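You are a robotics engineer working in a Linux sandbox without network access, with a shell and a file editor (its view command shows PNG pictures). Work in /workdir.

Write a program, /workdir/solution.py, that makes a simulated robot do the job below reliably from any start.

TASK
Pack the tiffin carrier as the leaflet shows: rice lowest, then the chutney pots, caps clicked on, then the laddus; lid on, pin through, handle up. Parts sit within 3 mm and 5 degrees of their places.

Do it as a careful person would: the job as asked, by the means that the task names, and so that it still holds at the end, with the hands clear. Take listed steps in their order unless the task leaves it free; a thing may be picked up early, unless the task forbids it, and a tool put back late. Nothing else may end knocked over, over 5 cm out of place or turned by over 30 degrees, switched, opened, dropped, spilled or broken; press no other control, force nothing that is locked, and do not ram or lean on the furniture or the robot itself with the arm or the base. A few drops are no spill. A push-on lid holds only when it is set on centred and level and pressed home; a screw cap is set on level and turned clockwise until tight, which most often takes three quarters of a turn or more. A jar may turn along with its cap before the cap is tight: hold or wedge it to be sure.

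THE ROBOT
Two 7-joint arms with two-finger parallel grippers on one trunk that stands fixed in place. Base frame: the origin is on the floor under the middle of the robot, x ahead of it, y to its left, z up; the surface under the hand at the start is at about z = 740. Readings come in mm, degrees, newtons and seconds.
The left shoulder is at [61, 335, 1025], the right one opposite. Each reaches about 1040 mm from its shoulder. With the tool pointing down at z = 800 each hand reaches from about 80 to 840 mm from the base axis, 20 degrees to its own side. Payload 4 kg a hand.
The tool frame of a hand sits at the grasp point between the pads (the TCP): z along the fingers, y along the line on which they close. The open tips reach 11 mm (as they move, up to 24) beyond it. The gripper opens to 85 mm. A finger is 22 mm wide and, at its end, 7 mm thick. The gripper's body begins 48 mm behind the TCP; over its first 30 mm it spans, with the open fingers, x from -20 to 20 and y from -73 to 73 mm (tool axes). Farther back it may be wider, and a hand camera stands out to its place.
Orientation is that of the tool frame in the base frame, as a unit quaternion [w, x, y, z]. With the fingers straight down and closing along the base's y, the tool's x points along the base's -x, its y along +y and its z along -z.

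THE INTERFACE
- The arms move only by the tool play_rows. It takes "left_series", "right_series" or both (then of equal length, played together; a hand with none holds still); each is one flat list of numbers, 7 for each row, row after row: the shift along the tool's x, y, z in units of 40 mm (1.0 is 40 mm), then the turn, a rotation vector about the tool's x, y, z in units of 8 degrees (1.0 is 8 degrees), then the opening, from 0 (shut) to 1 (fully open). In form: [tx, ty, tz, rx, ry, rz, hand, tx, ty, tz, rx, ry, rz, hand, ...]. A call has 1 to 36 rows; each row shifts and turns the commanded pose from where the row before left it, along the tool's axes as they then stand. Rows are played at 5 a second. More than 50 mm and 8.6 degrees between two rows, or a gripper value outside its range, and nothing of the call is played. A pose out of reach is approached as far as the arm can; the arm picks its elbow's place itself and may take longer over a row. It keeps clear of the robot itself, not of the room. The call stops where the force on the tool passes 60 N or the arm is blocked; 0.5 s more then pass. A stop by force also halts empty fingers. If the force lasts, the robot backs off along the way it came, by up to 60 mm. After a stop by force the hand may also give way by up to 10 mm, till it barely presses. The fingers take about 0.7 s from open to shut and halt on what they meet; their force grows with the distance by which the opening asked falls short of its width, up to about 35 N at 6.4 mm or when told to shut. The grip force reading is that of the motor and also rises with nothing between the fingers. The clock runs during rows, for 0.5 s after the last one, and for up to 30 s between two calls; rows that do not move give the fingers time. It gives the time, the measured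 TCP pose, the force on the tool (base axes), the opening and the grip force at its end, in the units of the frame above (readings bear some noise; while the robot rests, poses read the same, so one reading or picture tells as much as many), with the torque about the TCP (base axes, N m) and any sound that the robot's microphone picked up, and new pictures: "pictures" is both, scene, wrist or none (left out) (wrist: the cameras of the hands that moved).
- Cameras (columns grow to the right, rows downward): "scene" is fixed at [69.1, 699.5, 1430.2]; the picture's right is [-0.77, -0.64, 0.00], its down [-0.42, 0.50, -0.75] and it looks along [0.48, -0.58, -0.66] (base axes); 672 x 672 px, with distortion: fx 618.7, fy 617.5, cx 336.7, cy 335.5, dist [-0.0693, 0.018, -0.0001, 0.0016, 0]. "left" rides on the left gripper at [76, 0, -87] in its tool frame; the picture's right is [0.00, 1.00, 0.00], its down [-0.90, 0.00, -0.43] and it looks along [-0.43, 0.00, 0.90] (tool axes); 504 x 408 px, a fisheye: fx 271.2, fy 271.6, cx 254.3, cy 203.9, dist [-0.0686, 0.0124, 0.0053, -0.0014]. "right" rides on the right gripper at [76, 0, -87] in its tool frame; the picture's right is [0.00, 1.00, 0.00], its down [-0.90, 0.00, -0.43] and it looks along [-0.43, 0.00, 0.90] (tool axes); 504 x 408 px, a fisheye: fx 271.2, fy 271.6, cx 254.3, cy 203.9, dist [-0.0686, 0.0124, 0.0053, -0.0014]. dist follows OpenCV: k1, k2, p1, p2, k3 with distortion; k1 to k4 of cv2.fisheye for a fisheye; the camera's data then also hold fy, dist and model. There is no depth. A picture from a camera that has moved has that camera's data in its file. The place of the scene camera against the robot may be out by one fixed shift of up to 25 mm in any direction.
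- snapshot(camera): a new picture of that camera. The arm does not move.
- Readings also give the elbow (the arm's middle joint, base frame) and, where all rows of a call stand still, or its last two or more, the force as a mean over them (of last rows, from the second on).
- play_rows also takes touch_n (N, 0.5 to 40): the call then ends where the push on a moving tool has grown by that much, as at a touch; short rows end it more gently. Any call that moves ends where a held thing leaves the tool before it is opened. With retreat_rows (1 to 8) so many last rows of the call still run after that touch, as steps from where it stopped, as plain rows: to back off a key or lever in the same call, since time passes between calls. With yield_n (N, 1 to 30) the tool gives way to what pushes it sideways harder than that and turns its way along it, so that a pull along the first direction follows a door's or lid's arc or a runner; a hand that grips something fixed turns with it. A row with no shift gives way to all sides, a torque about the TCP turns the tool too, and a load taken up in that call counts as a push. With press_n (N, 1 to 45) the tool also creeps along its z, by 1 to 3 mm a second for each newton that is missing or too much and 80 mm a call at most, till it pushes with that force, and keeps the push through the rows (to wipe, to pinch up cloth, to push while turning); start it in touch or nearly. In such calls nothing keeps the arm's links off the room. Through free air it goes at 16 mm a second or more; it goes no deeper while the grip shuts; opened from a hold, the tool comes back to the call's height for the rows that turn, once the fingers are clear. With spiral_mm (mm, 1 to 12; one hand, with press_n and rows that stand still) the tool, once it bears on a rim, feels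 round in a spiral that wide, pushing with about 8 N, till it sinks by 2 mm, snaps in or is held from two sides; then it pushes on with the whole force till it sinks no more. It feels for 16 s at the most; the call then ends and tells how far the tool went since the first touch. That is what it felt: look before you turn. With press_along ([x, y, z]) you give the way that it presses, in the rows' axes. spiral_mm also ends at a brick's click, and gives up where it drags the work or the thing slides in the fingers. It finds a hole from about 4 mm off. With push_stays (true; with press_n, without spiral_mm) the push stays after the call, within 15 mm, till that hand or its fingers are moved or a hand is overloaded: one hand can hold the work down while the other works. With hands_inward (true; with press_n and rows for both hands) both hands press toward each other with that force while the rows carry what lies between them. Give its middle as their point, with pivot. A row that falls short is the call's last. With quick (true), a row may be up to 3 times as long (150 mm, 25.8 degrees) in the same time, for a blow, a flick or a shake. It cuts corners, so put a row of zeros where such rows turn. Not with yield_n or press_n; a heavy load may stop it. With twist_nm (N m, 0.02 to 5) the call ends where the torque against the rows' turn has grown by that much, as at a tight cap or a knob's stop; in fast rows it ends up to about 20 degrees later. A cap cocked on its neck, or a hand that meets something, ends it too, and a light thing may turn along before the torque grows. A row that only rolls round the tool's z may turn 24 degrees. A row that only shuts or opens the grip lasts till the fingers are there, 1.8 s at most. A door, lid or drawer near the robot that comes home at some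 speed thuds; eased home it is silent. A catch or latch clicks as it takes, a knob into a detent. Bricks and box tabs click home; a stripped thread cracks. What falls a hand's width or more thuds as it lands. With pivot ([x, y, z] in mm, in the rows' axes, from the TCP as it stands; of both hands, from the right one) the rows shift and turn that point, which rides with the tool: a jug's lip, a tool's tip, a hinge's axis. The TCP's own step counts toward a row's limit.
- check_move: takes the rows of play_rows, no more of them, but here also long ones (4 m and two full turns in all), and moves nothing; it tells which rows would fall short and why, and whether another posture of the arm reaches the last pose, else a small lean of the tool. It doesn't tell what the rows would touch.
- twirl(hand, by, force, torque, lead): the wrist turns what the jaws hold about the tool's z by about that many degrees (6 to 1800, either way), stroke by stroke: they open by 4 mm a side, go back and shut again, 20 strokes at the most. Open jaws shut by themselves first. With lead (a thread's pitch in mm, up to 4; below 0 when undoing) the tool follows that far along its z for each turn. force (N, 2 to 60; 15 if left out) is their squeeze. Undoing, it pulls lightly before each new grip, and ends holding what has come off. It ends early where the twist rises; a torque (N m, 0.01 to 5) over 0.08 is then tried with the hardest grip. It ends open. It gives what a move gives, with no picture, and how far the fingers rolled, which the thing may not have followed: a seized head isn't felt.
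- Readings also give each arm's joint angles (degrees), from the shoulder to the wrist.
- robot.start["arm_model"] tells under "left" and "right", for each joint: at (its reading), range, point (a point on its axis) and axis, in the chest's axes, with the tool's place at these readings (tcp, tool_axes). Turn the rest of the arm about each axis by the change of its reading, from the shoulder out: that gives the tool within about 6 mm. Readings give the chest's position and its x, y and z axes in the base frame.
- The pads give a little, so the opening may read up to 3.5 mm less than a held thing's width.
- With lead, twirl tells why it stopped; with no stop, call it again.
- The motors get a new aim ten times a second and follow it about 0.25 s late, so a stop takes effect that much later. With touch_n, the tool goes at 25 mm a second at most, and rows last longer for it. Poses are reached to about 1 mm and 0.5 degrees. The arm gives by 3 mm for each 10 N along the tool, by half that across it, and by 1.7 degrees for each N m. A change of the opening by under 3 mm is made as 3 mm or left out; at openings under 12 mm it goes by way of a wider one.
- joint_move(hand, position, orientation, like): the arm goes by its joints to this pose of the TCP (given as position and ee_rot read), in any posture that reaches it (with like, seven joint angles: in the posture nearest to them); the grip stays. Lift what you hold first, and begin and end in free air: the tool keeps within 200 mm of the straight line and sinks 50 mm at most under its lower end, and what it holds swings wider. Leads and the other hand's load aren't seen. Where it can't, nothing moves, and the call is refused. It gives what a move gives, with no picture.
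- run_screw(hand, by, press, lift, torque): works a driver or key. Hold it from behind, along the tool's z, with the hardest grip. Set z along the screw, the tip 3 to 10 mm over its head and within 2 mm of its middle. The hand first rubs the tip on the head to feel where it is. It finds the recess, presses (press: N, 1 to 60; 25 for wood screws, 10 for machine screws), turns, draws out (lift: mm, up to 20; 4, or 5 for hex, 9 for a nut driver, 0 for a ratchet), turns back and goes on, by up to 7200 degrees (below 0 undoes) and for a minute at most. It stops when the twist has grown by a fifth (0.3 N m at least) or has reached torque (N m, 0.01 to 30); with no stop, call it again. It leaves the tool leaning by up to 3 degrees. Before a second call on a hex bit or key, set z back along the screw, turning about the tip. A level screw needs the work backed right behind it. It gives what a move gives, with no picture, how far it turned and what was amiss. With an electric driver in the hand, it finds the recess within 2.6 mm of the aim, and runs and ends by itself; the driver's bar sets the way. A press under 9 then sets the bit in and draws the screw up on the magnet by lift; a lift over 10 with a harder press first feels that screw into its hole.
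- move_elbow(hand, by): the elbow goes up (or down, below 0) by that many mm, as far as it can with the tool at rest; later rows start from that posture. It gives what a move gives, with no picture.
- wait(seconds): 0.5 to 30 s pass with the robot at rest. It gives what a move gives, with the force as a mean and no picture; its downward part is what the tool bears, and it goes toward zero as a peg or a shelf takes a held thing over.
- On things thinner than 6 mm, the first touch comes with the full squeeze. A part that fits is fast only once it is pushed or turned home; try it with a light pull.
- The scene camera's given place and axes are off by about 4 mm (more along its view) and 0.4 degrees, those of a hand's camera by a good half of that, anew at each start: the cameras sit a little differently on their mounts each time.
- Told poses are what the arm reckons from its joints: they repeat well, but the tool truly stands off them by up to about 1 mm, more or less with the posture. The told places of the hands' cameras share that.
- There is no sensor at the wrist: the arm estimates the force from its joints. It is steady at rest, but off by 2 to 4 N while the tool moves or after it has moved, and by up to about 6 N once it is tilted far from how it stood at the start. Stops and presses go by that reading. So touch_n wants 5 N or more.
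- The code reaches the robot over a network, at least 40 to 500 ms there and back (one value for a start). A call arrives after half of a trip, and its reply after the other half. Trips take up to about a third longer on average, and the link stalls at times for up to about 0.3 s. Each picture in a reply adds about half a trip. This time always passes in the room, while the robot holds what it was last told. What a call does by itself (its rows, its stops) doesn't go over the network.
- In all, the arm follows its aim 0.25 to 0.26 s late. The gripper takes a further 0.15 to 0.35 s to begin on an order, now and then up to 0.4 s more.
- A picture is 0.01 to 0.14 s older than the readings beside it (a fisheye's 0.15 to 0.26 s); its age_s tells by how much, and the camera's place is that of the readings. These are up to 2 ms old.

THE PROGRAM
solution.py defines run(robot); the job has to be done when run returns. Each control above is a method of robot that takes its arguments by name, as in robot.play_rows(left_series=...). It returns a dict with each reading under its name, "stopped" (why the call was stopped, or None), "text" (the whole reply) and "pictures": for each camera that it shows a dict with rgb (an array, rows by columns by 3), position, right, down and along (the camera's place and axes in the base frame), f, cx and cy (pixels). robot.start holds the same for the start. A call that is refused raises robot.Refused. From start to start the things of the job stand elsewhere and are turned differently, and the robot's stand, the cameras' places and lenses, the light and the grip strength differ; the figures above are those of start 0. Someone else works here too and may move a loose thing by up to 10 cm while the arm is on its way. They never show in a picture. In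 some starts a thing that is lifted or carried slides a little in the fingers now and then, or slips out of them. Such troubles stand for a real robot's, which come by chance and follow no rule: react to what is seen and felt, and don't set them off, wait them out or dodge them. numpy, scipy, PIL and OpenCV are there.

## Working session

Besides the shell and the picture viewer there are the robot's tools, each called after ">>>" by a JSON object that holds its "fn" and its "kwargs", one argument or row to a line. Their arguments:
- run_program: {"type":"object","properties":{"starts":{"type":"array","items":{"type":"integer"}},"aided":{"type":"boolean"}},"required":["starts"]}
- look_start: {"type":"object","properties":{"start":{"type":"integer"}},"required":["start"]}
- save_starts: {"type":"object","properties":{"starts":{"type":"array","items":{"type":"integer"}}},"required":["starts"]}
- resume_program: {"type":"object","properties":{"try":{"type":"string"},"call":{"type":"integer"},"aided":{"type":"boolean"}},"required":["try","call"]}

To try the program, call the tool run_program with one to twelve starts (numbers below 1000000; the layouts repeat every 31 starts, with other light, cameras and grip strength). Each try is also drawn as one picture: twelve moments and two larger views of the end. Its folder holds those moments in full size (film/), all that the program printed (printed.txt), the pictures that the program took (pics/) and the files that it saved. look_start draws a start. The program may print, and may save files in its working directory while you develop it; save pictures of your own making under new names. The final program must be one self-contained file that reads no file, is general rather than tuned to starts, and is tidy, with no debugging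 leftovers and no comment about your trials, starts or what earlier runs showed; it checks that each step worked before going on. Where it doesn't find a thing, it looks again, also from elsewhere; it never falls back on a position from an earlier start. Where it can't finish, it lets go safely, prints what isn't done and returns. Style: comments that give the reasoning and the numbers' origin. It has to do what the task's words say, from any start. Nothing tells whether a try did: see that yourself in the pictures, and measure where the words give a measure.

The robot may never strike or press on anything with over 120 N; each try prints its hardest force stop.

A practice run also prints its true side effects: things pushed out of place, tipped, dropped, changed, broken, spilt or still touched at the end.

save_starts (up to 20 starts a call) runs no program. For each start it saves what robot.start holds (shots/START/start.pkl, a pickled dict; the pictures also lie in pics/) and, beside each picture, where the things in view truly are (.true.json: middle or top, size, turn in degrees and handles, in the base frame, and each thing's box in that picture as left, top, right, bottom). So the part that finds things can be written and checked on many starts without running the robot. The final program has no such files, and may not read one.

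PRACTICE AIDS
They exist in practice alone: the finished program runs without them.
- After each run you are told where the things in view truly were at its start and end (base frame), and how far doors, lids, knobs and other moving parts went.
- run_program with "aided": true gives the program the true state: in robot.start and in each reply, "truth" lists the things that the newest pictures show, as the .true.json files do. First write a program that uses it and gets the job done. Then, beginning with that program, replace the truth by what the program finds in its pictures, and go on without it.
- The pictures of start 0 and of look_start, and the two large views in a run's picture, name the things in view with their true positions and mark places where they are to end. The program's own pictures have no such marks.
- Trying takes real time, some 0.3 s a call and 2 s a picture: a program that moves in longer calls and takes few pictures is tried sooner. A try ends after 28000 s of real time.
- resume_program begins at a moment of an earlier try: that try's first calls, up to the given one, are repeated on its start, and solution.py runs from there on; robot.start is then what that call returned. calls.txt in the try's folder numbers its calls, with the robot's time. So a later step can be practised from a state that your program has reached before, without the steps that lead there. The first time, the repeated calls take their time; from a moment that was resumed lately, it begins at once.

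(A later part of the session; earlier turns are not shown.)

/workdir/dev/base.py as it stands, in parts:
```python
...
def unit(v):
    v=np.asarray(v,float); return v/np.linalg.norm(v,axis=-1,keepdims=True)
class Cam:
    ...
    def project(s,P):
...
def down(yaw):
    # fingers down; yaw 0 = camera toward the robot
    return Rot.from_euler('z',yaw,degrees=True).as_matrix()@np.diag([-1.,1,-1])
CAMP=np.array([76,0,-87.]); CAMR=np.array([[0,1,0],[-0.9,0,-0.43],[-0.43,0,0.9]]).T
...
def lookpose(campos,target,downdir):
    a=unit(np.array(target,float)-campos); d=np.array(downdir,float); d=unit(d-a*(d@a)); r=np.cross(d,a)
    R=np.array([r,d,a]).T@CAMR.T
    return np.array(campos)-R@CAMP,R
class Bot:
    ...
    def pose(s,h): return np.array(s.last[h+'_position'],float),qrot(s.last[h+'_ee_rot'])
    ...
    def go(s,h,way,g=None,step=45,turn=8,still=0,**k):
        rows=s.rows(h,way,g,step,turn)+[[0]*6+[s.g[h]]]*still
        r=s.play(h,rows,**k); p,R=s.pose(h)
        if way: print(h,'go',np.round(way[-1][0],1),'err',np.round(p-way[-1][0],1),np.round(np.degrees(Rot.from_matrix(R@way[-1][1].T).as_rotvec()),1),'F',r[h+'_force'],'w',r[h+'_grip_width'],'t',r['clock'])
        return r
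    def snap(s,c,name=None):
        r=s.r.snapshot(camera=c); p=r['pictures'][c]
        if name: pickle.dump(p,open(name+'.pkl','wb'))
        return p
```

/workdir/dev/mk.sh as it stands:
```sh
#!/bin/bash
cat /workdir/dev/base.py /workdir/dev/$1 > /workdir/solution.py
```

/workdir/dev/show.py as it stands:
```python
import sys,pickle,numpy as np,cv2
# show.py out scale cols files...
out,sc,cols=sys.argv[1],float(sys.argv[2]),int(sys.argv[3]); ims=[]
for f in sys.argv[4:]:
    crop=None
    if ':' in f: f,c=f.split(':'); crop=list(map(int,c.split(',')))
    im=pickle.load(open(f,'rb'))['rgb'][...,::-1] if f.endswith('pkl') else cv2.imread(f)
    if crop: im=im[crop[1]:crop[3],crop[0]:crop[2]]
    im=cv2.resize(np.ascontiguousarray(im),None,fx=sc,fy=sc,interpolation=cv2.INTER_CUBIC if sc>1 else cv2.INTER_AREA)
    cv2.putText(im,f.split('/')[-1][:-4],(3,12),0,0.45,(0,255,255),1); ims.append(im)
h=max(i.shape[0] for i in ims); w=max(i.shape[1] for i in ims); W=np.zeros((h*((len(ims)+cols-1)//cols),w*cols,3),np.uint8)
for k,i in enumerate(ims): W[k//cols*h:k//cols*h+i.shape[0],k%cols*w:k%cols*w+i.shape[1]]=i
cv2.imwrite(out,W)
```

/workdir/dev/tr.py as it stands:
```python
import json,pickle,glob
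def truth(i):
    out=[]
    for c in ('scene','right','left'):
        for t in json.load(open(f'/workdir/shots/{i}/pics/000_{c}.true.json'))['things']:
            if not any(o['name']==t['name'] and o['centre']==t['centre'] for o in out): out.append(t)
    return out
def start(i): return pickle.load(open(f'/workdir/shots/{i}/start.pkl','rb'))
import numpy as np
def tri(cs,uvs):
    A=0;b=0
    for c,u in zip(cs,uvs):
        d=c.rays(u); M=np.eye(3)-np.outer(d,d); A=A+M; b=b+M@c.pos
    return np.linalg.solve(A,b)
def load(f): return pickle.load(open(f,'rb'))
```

View /workdir/v/a.png

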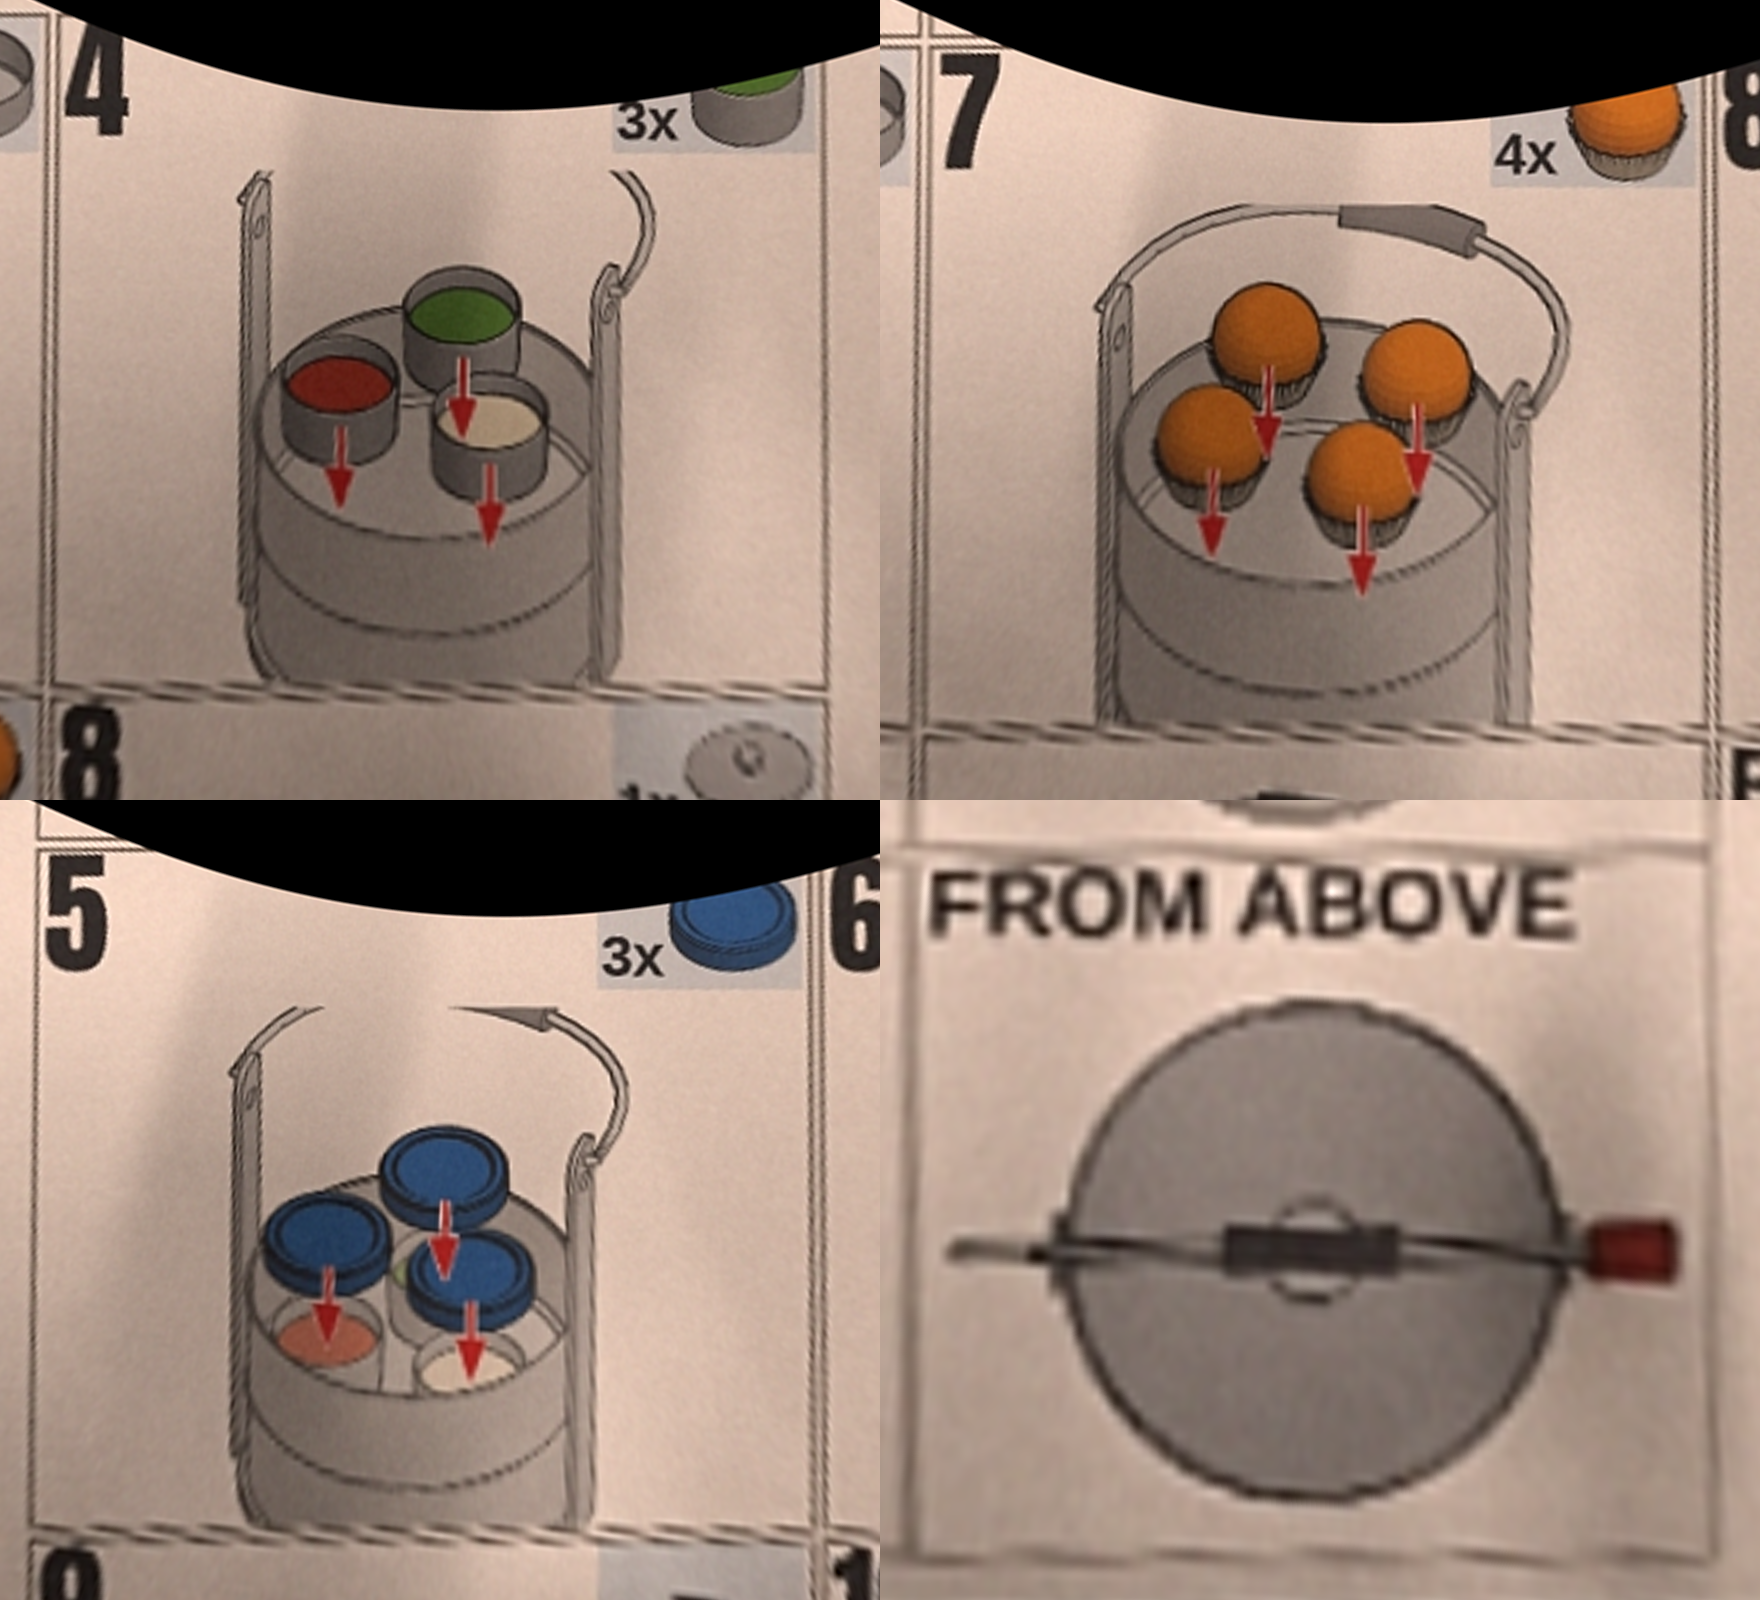

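```bash
cd /workdir
cat > dev/e3.py <<'E'
def run(robot):
    b=Bot(robot)
    rx=lambda a:Rot.from_euler('x',a,degrees=True).as_matrix()
    b.go('left',[([450,330,1150],down(0))])
    P=np.array([420,-120,1030.]); z=unit([0,.7,-.7]); a=unit([0,-.7,-.7])
    b.go('right',[(P+[0,0,40],down(0)),(P,rx(45)@down(0))],still=2)
    c=P-z*70
    p,R=lookpose(c-a*270,c+[0,0,0],[1,0,0])
    r=b.go('left',[(p,R)],still=3); print(r['left_joint angles'])
    def shot(n):
        pic=b.snap('left'); pic['hand']=b.pose('right'); pic['w']=b.last['right_grip_width']; pickle.dump(pic,open(n+'.pkl','wb'))
    shot('side')
    b.go('right',[(P,rx(45)@down(90))],still=3); shot('f85')
    for g in (0.7,0.55,0.2,0):
        b.go('right',[],g=g,still=6); shot('f%d'%(g*85)); print(b.last['right_grip_width'])
    b.go('right',[(P,rx(45)@down(180)),(P,rx(45)@down(270))],g=0.6,still=3); shot('back')
E
dev/mk.sh e3.py
```

```text
(no output)
```

>>> {"fn": "run_program", "kwargs": {
  "starts": [0],
  "aided": true
}}

```text
start 0: the program ran to its end; ended at 22 s after 16 calls; force stops 0; side effects: none; picture: runs/006_start0/film.png
truly, at the start (base frame, mm): tiffin frame middle [541.0, 25.0, 843.0], turned -68.0 degrees; rice tier middle [484.0, 221.0, 767.0], turned -100.0 degrees; tiffin tier middle [650.0, 235.0, 767.0], turned -90.0 degrees; tiffin tier middle [650.0, 405.0, 767.0], turned -90.0 degrees; chutney pot middle [433.0, -400.0, 755.0], turned -136.0 degrees; chutney pot middle [593.0, -144.0, 755.0], turned 180.0 degrees; chutney pot middle [602.0, -240.0, 755.0], turned -132.0 degrees; laddu middle [423.0, -117.0, 759.0], turned -32.0 degrees; laddu middle [511.0, -195.0, 759.0], turned 76.0 degrees; laddu middle [575.0, -357.0, 759.0], turned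 78.0 degrees; laddu middle [503.0, -298.0, 759.0], turned 54.0 degrees; tiffin lid middle [469.0, 425.0, 755.0], turned -46.0 degrees; locking pin middle [832.0, -250.0, 746.0], turned 166.0 degrees; blue pot cap middle [694.0, -82.0, 745.0], turned 152.0 degrees; blue pot cap middle [378.0, 46.0, 745.0], turned 14.0 degrees; blue pot cap middle [426.0, -266.0, 745.0], turned 156.0 degrees
truly, at the end (base frame, mm): tiffin frame middle [541.0, 25.0, 843.0], turned -68.0 degrees; rice tier middle [484.0, 221.0, 767.0], turned -100.0 degrees; tiffin tier middle [650.0, 235.0, 767.0], turned -90.0 degrees; tiffin tier middle [650.0, 405.0, 767.0], turned -90.0 degrees; chutney pot middle [433.0, -400.0, 755.0], turned -136.0 degrees; chutney pot middle [593.0, -144.0, 755.0], turned 180.0 degrees; chutney pot middle [602.0, -240.0, 755.0], turned -132.0 degrees; laddu middle [423.0, -117.0, 759.0], turned -32.0 degrees; laddu middle [511.0, -195.0, 759.0], turned 76.0 degrees; laddu middle [575.0, -357.0, 759.0], turned 78.0 degrees; laddu middle [503.0, -298.0, 759.0], turned 54.0 degrees; tiffin lid middle [469.0, 425.0, 755.0], turned -46.0 degrees; locking pin middle [832.0, -250.0, 746.0], turned 166.0 degrees; blue pot cap middle [694.0, -82.0, 745.0], turned 152.0 degrees; blue pot cap middle [378.0, 46.0, 745.0], turned 14.0 degrees; blue pot cap middle [426.0, -266.0, 745.0], turned 156.0 degrees
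left go [ 450  330 1150] err [-0.1  0.  -0.5] [-0.1  0.   0.1] F [0.8, 0.1, 0.5] w 85.2 t 1.8
right go [ 420. -120. 1030.] err [ 0.  -0.2  0. ] [-0.1  0.  -0.1] F [-0.1, 1.3, 2.8] w 85.2 t 4.8
left go [ 451.1  -57.3 1191.7] err [ 0.  -0.1  0.4] [-0.1 -0.1  0.1] F [1.7, 1.1, -0.7] w 85.2 t 7.8
[4.6, 39.7, -38.1, 49.8, -27.3, 94.8, 152.4]
right go [ 420. -120. 1030.] err [-0.2 -0.6  0. ] [ 0.2 -0.  -0.1] F [0.9, 1.5, 2.0] w 85.2 t 11.6
59.2
47.2
17.2
0.0
right go [ 420. -120. 1030.] err [-1.1  0.5  0.3] [  -0.3  124.2 -124.3] F [0.4, -0.1, 1.6] w 50.8 t 22.2
```

```bash
cd /workdir; cat > dev/gr.py <<'E'
import sys; sys.path.insert(0,'dev')
from tr import *; from base import *
def rect(f,ax,s=2.6):
    d=load(f); c=Cam(d); p,R=d['hand']
    U,V=np.meshgrid(-130+np.arange(int(260*s))/s,-230+np.arange(int(270*s))/s)
    P=p+U[...,None]*R[:,ax]+V[...,None]*R[:,2]; m=c.project(P).astype(np.float32)
    im=cv2.remap(c.rgb,m[...,0],m[...,1],cv2.INTER_CUBIC); im=(255*(im/255.)**0.55).astype(np.uint8)
    for u in range(-120,121,20):
        for v in range(-220,41,20): cv2.circle(im,(int((u+130)*s),int((v+230)*s)),1,(255,255,0),-1)
        cv2.putText(im,str(u),(int((u+125)*s),12),0,.4,(255,0,0))
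    for v in range(-220,41,20): cv2.putText(im,str(v),(0,int((v+231)*s)),0,.4,(255,0,0))
    print(f,(c.pos-p)@R)
    return im
d='runs/006_start0/'
ims=[rect(d+'side.pkl',0)]+[rect(d+n+'.pkl',1) for n in('f85','f59','f46','f17','f0')]
cv2.imwrite('v/a.png',np.vstack([np.hstack(ims[:3]),np.hstack(ims[3:])])[...,::-1])
E
python3 dev/gr.py
```

```text
runs/006_start0/side.pkl [ 5.95880785e-02  2.71011225e+02 -6.96630647e+01]
runs/006_start0/f85.pkl [-271.60739165   -0.61861577  -68.00097143]
runs/006_start0/f59.pkl [-271.68916763   -1.71719438  -67.65358406]
runs/006_start0/f46.pkl [-271.68916763   -1.71719438  -67.65358406]
runs/006_start0/f17.pkl [-271.68916763   -1.71719438  -67.65358406]
runs/006_start0/f0.pkl [-271.68916763   -1.71719438  -67.65358406]
```

View /workdir/v/a.png

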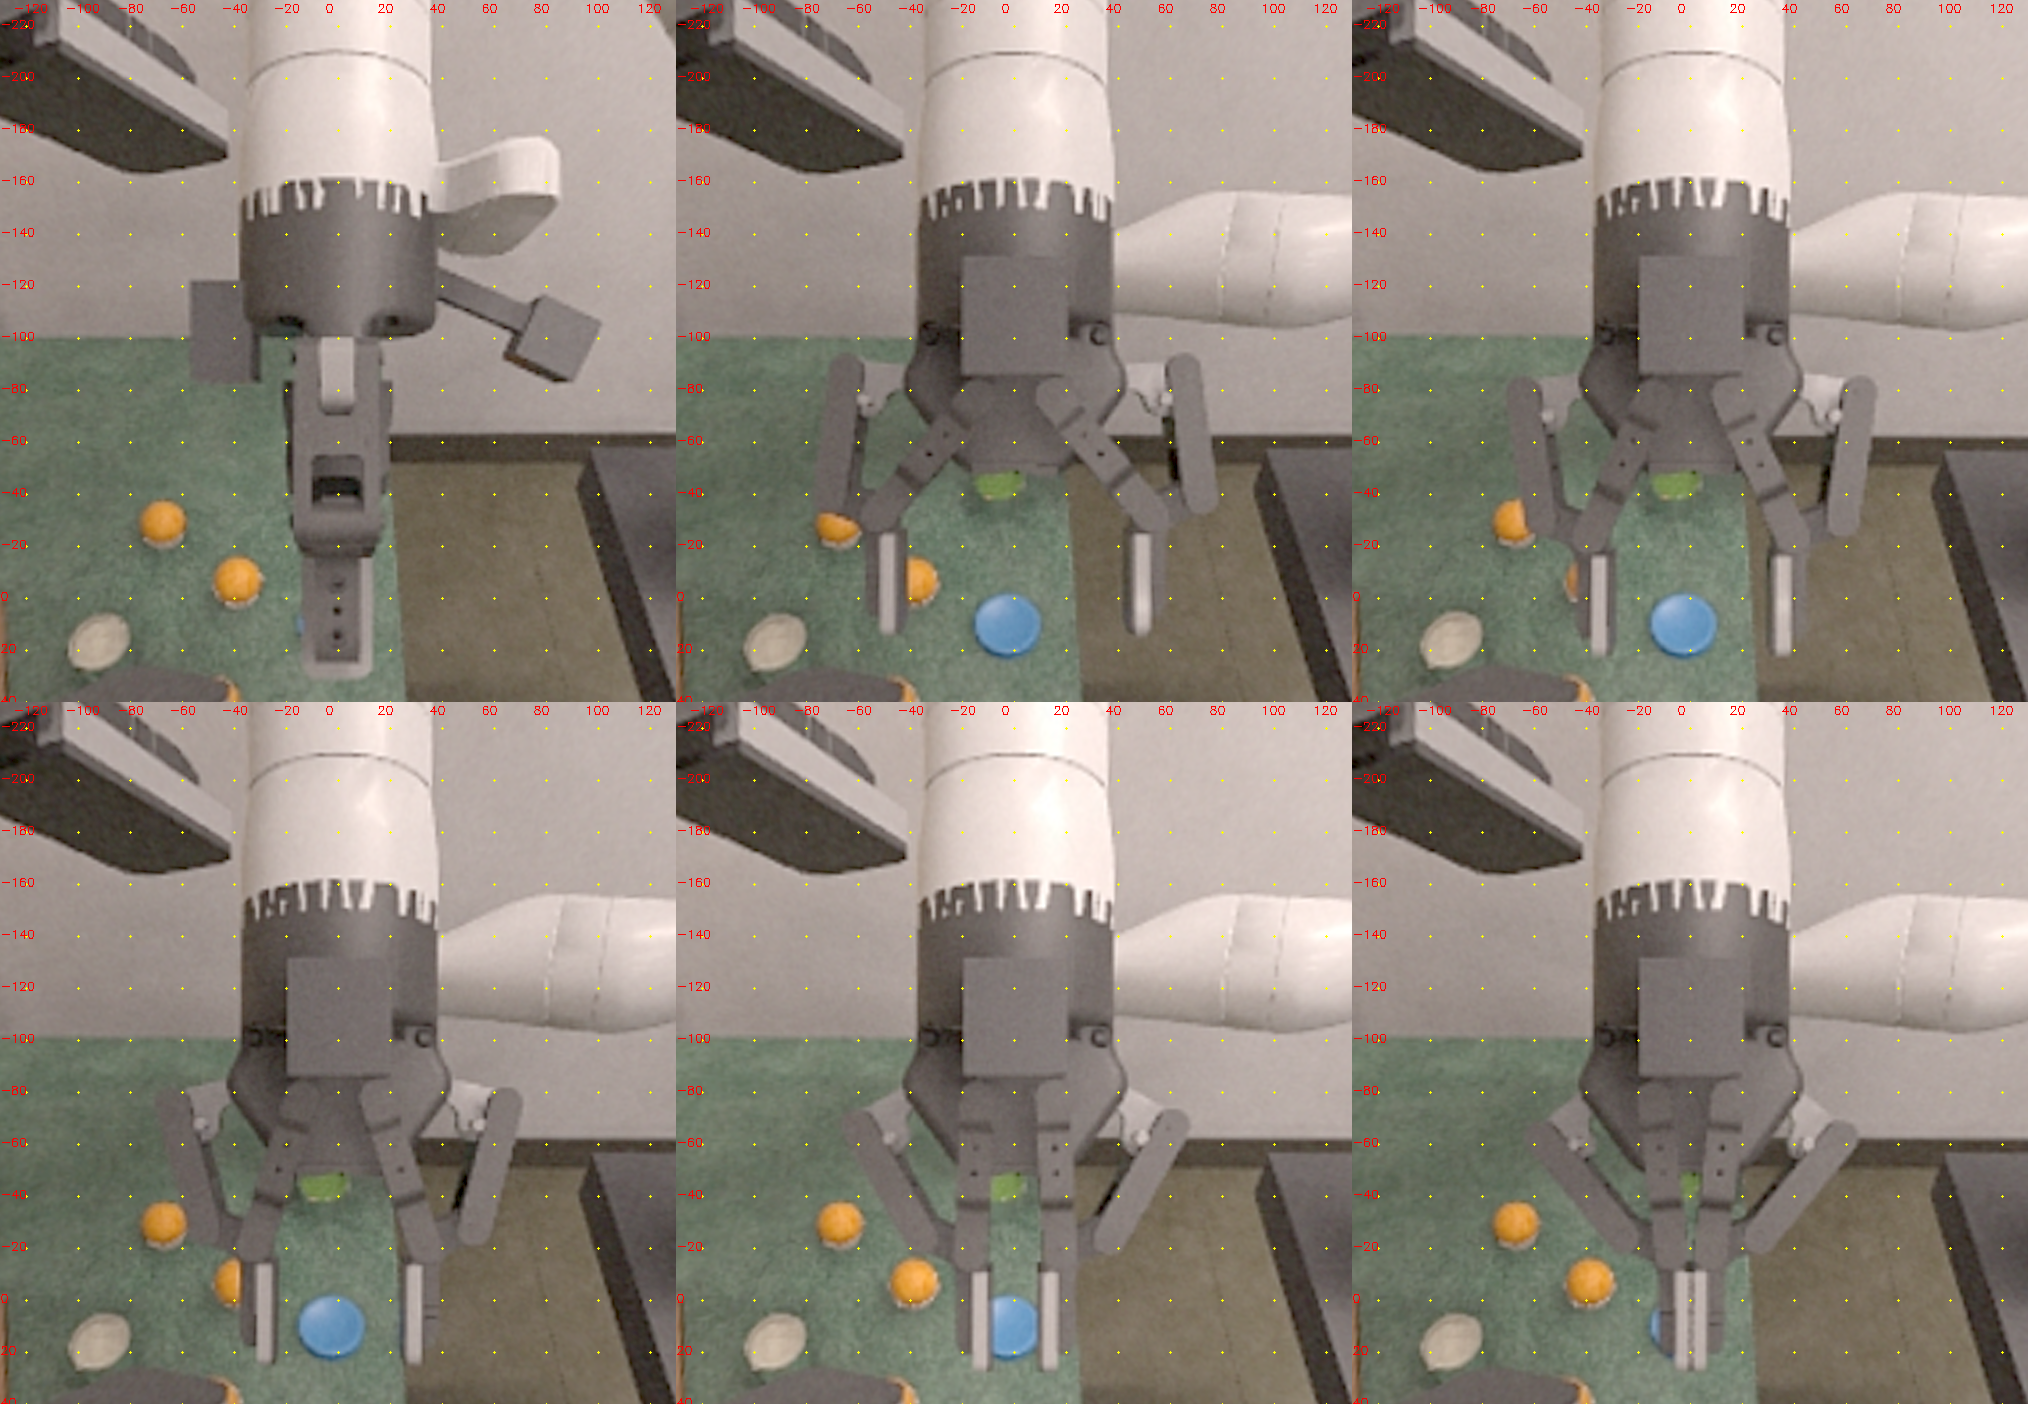

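```bash
cd /workdir
cat > dev/e4.py <<'E'
def run(robot):
    b=Bot(robot)
    T=robot.start['truth']; print(T if not isinstance(T,list) else T[0])
    C=np.array([541,25,0.]); ex=np.array([.375,-.927,0]); ey=np.array([.927,.375,0]); Z=np.array([0,0,1.])
    b.go('left',[([450,430,1100],down(0))])
    def shot(h,cp,t,dd,n,via=True):
        p,R=lookpose(np.array(cp,float),t,dd); p0,R0=b.pose(h); z=max(p0[2],p[2],1000)
        way=[([*p0[:2],z],R0),([*p[:2],z],R),(p,R)] if via else [(p,R)]
        r=b.go(h,way,still=3); print(n,r[h+'_joint angles']); b.snap(h,n)
    shot('right',C+Z*1130,C+Z*740+ey*130,ey,'top')
    shot('right',C+Z*1000+ex*195,C+ex*73+Z*850,-Z,'side')
    shot('right',C+Z*945+ex*205+ey*10,C+ex*73+Z*825,-Z,'side2',False)
    shot('right',C+Z*990-ey*150,C+Z*830,-Z,'front')
    shot('right',C+Z*890-ey*190,C+Z*720-ey*20,-Z,'front2',False)
    shot('right',[730,-400,870],[740,-260,720],-Z,'pin')
    shot('right',[730,-340,865],[735,-260,700],-Z,'pin2',False)
    shot('right',[340,-330,870],[450,-330,710],-Z,'pots')
    b.go('right',[([400,-350,1050],down(0))])
    shot('left',[330,425,880],[469,425,720],-Z,'lid')
    shot('left',[580,405,930],[680,405,740],-Z,'tier')
E
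dev/mk.sh e4.py
```

```text
(no output)
```

>>> {"fn": "run_program", "kwargs": {
  "starts": [0],
  "aided": true
}}

```text
start 0: the program ran to its end; ended at 31 s after 22 calls; force stops 0; side effects: none; picture: runs/007_start0/film.png
truly, at the start (base frame, mm): tiffin frame middle [541.0, 25.0, 843.0], turned -68.0 degrees; rice tier middle [484.0, 221.0, 767.0], turned -100.0 degrees; tiffin tier middle [650.0, 235.0, 767.0], turned -90.0 degrees; tiffin tier middle [650.0, 405.0, 767.0], turned -90.0 degrees; chutney pot middle [433.0, -400.0, 755.0], turned -136.0 degrees; chutney pot middle [593.0, -144.0, 755.0], turned 180.0 degrees; chutney pot middle [602.0, -240.0, 755.0], turned -132.0 degrees; laddu middle [423.0, -117.0, 759.0], turned -32.0 degrees; laddu middle [511.0, -195.0, 759.0], turned 76.0 degrees; laddu middle [575.0, -357.0, 759.0], turned 78.0 degrees; laddu middle [503.0, -298.0, 759.0], turned 54.0 degrees; tiffin lid middle [469.0, 425.0, 755.0], turned -46.0 degrees; locking pin middle [832.0, -250.0, 746.0], turned 166.0 degrees; blue pot cap middle [694.0, -82.0, 745.0], turned 152.0 degrees; blue pot cap middle [378.0, 46.0, 745.0], turned 14.0 degrees; blue pot cap middle [426.0, -266.0, 745.0], turned 156.0 degrees
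truly, at the end (base frame, mm): tiffin frame middle [541.0, 25.0, 843.0], turned -68.0 degrees; rice tier middle [484.0, 221.0, 767.0], turned -100.0 degrees; tiffin tier middle [650.0, 235.0, 767.0], turned -90.0 degrees; tiffin tier middle [650.0, 405.0, 767.0], turned -90.0 degrees; chutney pot middle [593.0, -144.0, 755.0], turned 180.0 degrees; chutney pot middle [602.0, -240.0, 755.0], turned -132.0 degrees; laddu middle [423.0, -117.0, 759.0], turned -32.0 degrees; laddu middle [511.0, -195.0, 759.0], turned 76.0 degrees; laddu middle [575.0, -357.0, 759.0], turned 78.0 degrees; laddu middle [503.0, -298.0, 759.0], turned 54.0 degrees; tiffin lid middle [469.0, 425.0, 755.0], turned -46.0 degrees; locking pin middle [832.0, -250.0, 746.0], turned 166.0 degrees; blue pot cap middle [694.0, -82.0, 745.0], turned 152.0 degrees; blue pot cap middle [378.0, 46.0, 745.0], turned 14.0 degrees; blue pot cap middle [426.0, -266.0, 745.0], turned 156.0 degrees; tiffin handle middle [618.0, 56.0, 925.0], turned to -100.0 degrees (shut -100.0, open 0.0)
truly, parts that move: tiffin handle turns from -100 (shut) to 0 (open) degrees: -100 at the start, -100 to -100 on the way, -100 at the end
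{'name': 'tiffin frame', 'centre': [541.0, 25.0, 843.0], 'size': [149.0, 142.0, 207.0], 'yaw': -68.0, 'tilt': 0, 'foot_top_z': [740.0, 947.0]}
left go [ 450  430 1100] err [-0.2  0.4  1. ] [-0.2 -0.1  0. ] F [0.7, -0.7, -0.4] w 85.2 t 2.4
right go [ 600.9   49.2 1034.3] err [-15.  -36.3   0.5] [ 0.5 -0.9 -2.4] F [0.7, 0.8, -0.2] w 85.2 t 5.9
top [29.3, 62.5, -50.1, 9.2, 44.9, 117.2, 161.8]
right go [ 596.8 -113.   894.1] err [-10.8 123.7 139.7] [-26.1 -57.6  78.3] F [-0.3, 0.4, 2.1] w 85.2 t 7.0
side [29.7, 63.3, -49.8, 7.0, 44.8, 118.4, 162.0]
right go [ 599.8 -106.1  847.3] err [-13.9 116.8 186.8] [-27.3 -66.7  71.8] F [-0.3, 0.5, 2.1] w 85.2 t 7.8
side2 [29.7, 63.2, -49.8, 7.0, 44.8, 118.4, 162.0]
right go [451.5 -11.2 887.6] err [-0.2 -0.2 -0.2] [-0.1 -0.1  0.1] F [3.6, 0.9, 1.6] w 85.2 t 14.8
front [26.3, 61.6, -46.8, 143.5, -38.3, -103.7, 24.0]
right go [417.4 -25.  789.4] err [-0.1  0.7 -0.1] [-0.1 -0.  -0.1] F [4.4, 2.2, 0.4] w 85.2 t 16.6
front2 [45.3, 78.5, -23.8, 142.7, -37.3, -115.8, -2.6]
right go [ 733.8 -346.8  767.5] err [-315.   323.5   52.9] [  1.4  -1.2 -64.1] F [2.1, 1.8, 0.8] w 85.2 t 17.9
pin [40.6, 75.1, -31.4, 144.9, -38.0, -117.0, 4.5]
right go [ 731.3 -319.4  751.3] err [-310.5  295.1   67.8] [ 16.1 -11.8 -63.8] F [2.3, 3.4, -0.2] w 85.2 t 18.8
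pin2 [39.7, 75.5, -31.7, 144.8, -37.0, -117.4, 5.4]
right go [ 377.4 -330.   760.7] err [ 44.2 306.3  62.6] [  1.8 -10.3  21.7] F [3.6, 1.4, 0.5] w 85.2 t 19.6
pots [39.0, 75.0, -32.8, 145.0, -37.1, -117.3, 6.6]
right go [ 400 -350 1050] err [  21.5  326.5 -226.7] [  92.9   17.7 -130.9] F [2.3, 1.0, 1.2] w 85.2 t 20.5
left go [379.5 425.  775.6] err [  3.5   0.8 326. ] [ 4.2  0.3 -6.6] F [0.1, -4.1, -1.0] w 85.2 t 26.4
lid [-160.6, 36.1, -126.5, 144.8, -66.7, 15.5, 110.8]
left go [604.3 405.  817.1] err [0.5 0.2 0.1] [-0.1 -0.1 -0.2] F [0.3, -4.1, -1.5] w 85.2 t 30.8
tier [-159.7, -61.2, -124.3, 132.3, -143.1, 73.3, 132.4]
```

```bash
cd /workdir; python3 dev/show.py v/a.png 2 2 runs/007_start0/{top,front,front2,tier}.pkl
```

```text
(no output)
```

View /workdir/v/a.png

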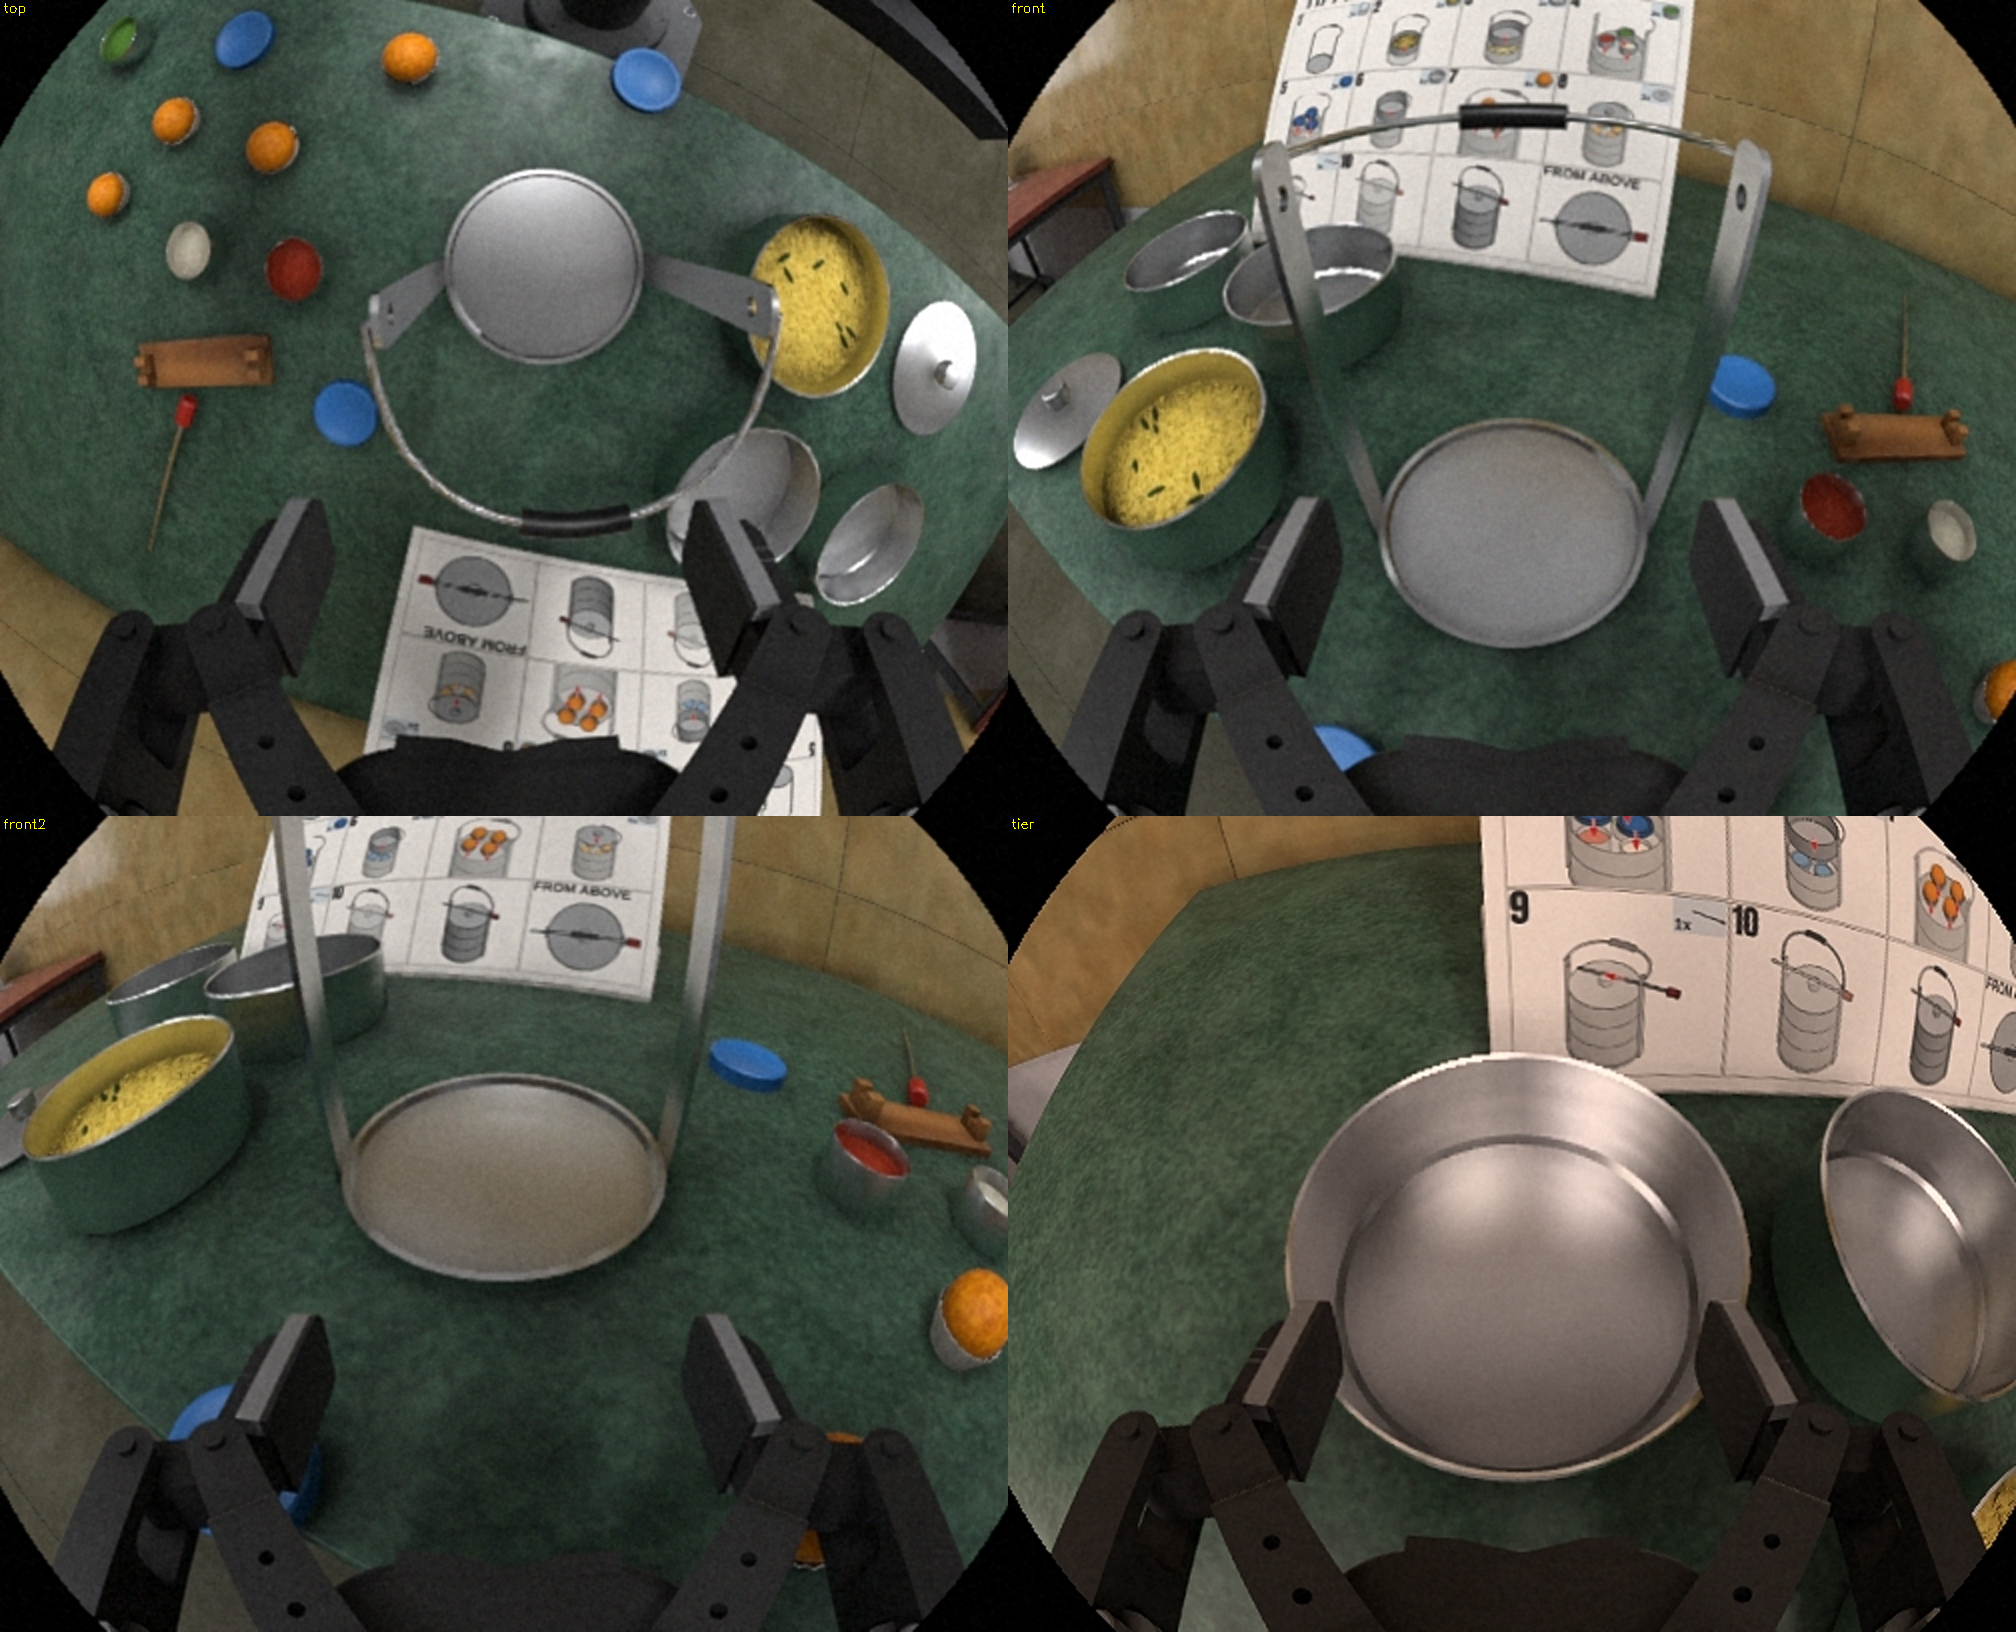

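```bash
cd /workdir
cat >> dev/tr.py <<'E'
import cv2
def plane(c,o,eu,ev,ur,vr,s=6,grid=10,gam=0.8):
    U,V=np.meshgrid(ur[0]+np.arange(int((ur[1]-ur[0])*s))/s,vr[1]-np.arange(int((vr[1]-vr[0])*s))/s)
    m=c.project(np.array(o,float)+U[...,None]*np.array(eu,float)+V[...,None]*np.array(ev,float)).astype(np.float32)
    im=cv2.remap(c.rgb,m[...,0],m[...,1],cv2.INTER_CUBIC); im=np.ascontiguousarray((255*(im/255.)**gam).astype(np.uint8)[...,::-1])
    us=[u for u in range(-1000,1100,grid) if ur[0]<=u<ur[1]]; vs=[v for v in range(-1000,1100,grid) if vr[0]<v<=vr[1]]
    for u in us:
        for v in vs: cv2.circle(im,(int((u-ur[0])*s),int((vr[1]-v)*s)),1,(0,255,255),-1)
        cv2.putText(im,str(u),(int((u-ur[0])*s)-8,10),0,.35,(0,255,255))
    for v in vs: cv2.putText(im,str(v),(0,int((vr[1]-v)*s)+3),0,.35,(0,255,255))
    return im
def tile(ims,cols,out='/workdir/v/a.png'):
    rows=[ims[i:i+cols] for i in range(0,len(ims),cols)]
    W=np.zeros((sum(max(i.shape[0] for i in r) for r in rows),max(sum(i.shape[1] for i in r) for r in rows),3),np.uint8); y=0
    for r in rows:
        x=0
        for i in r: W[y:y+i.shape[0],x:x+i.shape[1]]=i; x+=i.shape[1]
        y+=max(i.shape[0] for i in r)
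    cv2.imwrite(out,W)
E
cat > dev/e5.py <<'E'
def run(robot):
    b=Bot(robot)
    C=np.array([541,25,0.]); ex=np.array([.375,-.927,0]); ey=np.array([.927,.375,0]); Z=np.array([0,0,1.])
    ry=lambda a:Rot.from_euler('y',a,degrees=True).as_matrix()
    rz=lambda a:Rot.from_euler('z',a,degrees=True).as_matrix()
    b.go('left',[([450,430,1100],down(0))])
    def shot(h,cp,yaw,pitch,n,z=None):
        # pitch>0: camera looks further out beyond the fingers ; <0: fingers point under the camera
        R=down(yaw)@ry(-pitch); p=np.array(cp,float)-R@CAMP; p0,R0=b.pose(h)
        way=[([*p0[:2],z],R0),([*p[:2],z],R),(p,R)] if z else [(p,R)]
        r=b.go(h,way,still=3); print(n,r[h+'_joint angles']); b.snap(h,n)
    b.go('right',[([450,-280,1020],down(-90))])
    # camera on the frame side of the hand, fingers pointing toward the frame
    shot('right',C+Z*985+ex*165,-68,0,'s0')
    b.go('right',[([450,-280,1020],down(-90)),([450,-280,1020],down(-170))])
    b.go('right',[([480,-220,1000],down(-248))])
    shot('right',C+Z*990+ex*135,-248,-40,'s1')
    shot('right',C+Z*955+ex*150+ey*15,-248,-45,'s2')
    b.go('right',[([500,-220,950],down(-248))])
    shot('right',[725,-250,880],-180,-15,'pin')
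    shot('right',[640,-230,875],-180,-35,'pin2')
    shot('right',[460,-330,870],-270,-30,'pots',z=900)
    shot('right',[480,-200,875],-180,-30,'pots2',z=900)
    b.go('right',[([400,-350,1050],down(-180))])
    b.go('left',[([400,430,1000],down(90))])
    shot('left',[469,500,860],90,-35,'lid')
    shot('left',[469,425,900],90,0,'lid2')
E
dev/mk.sh e5.py
```

```text
(no output)
```

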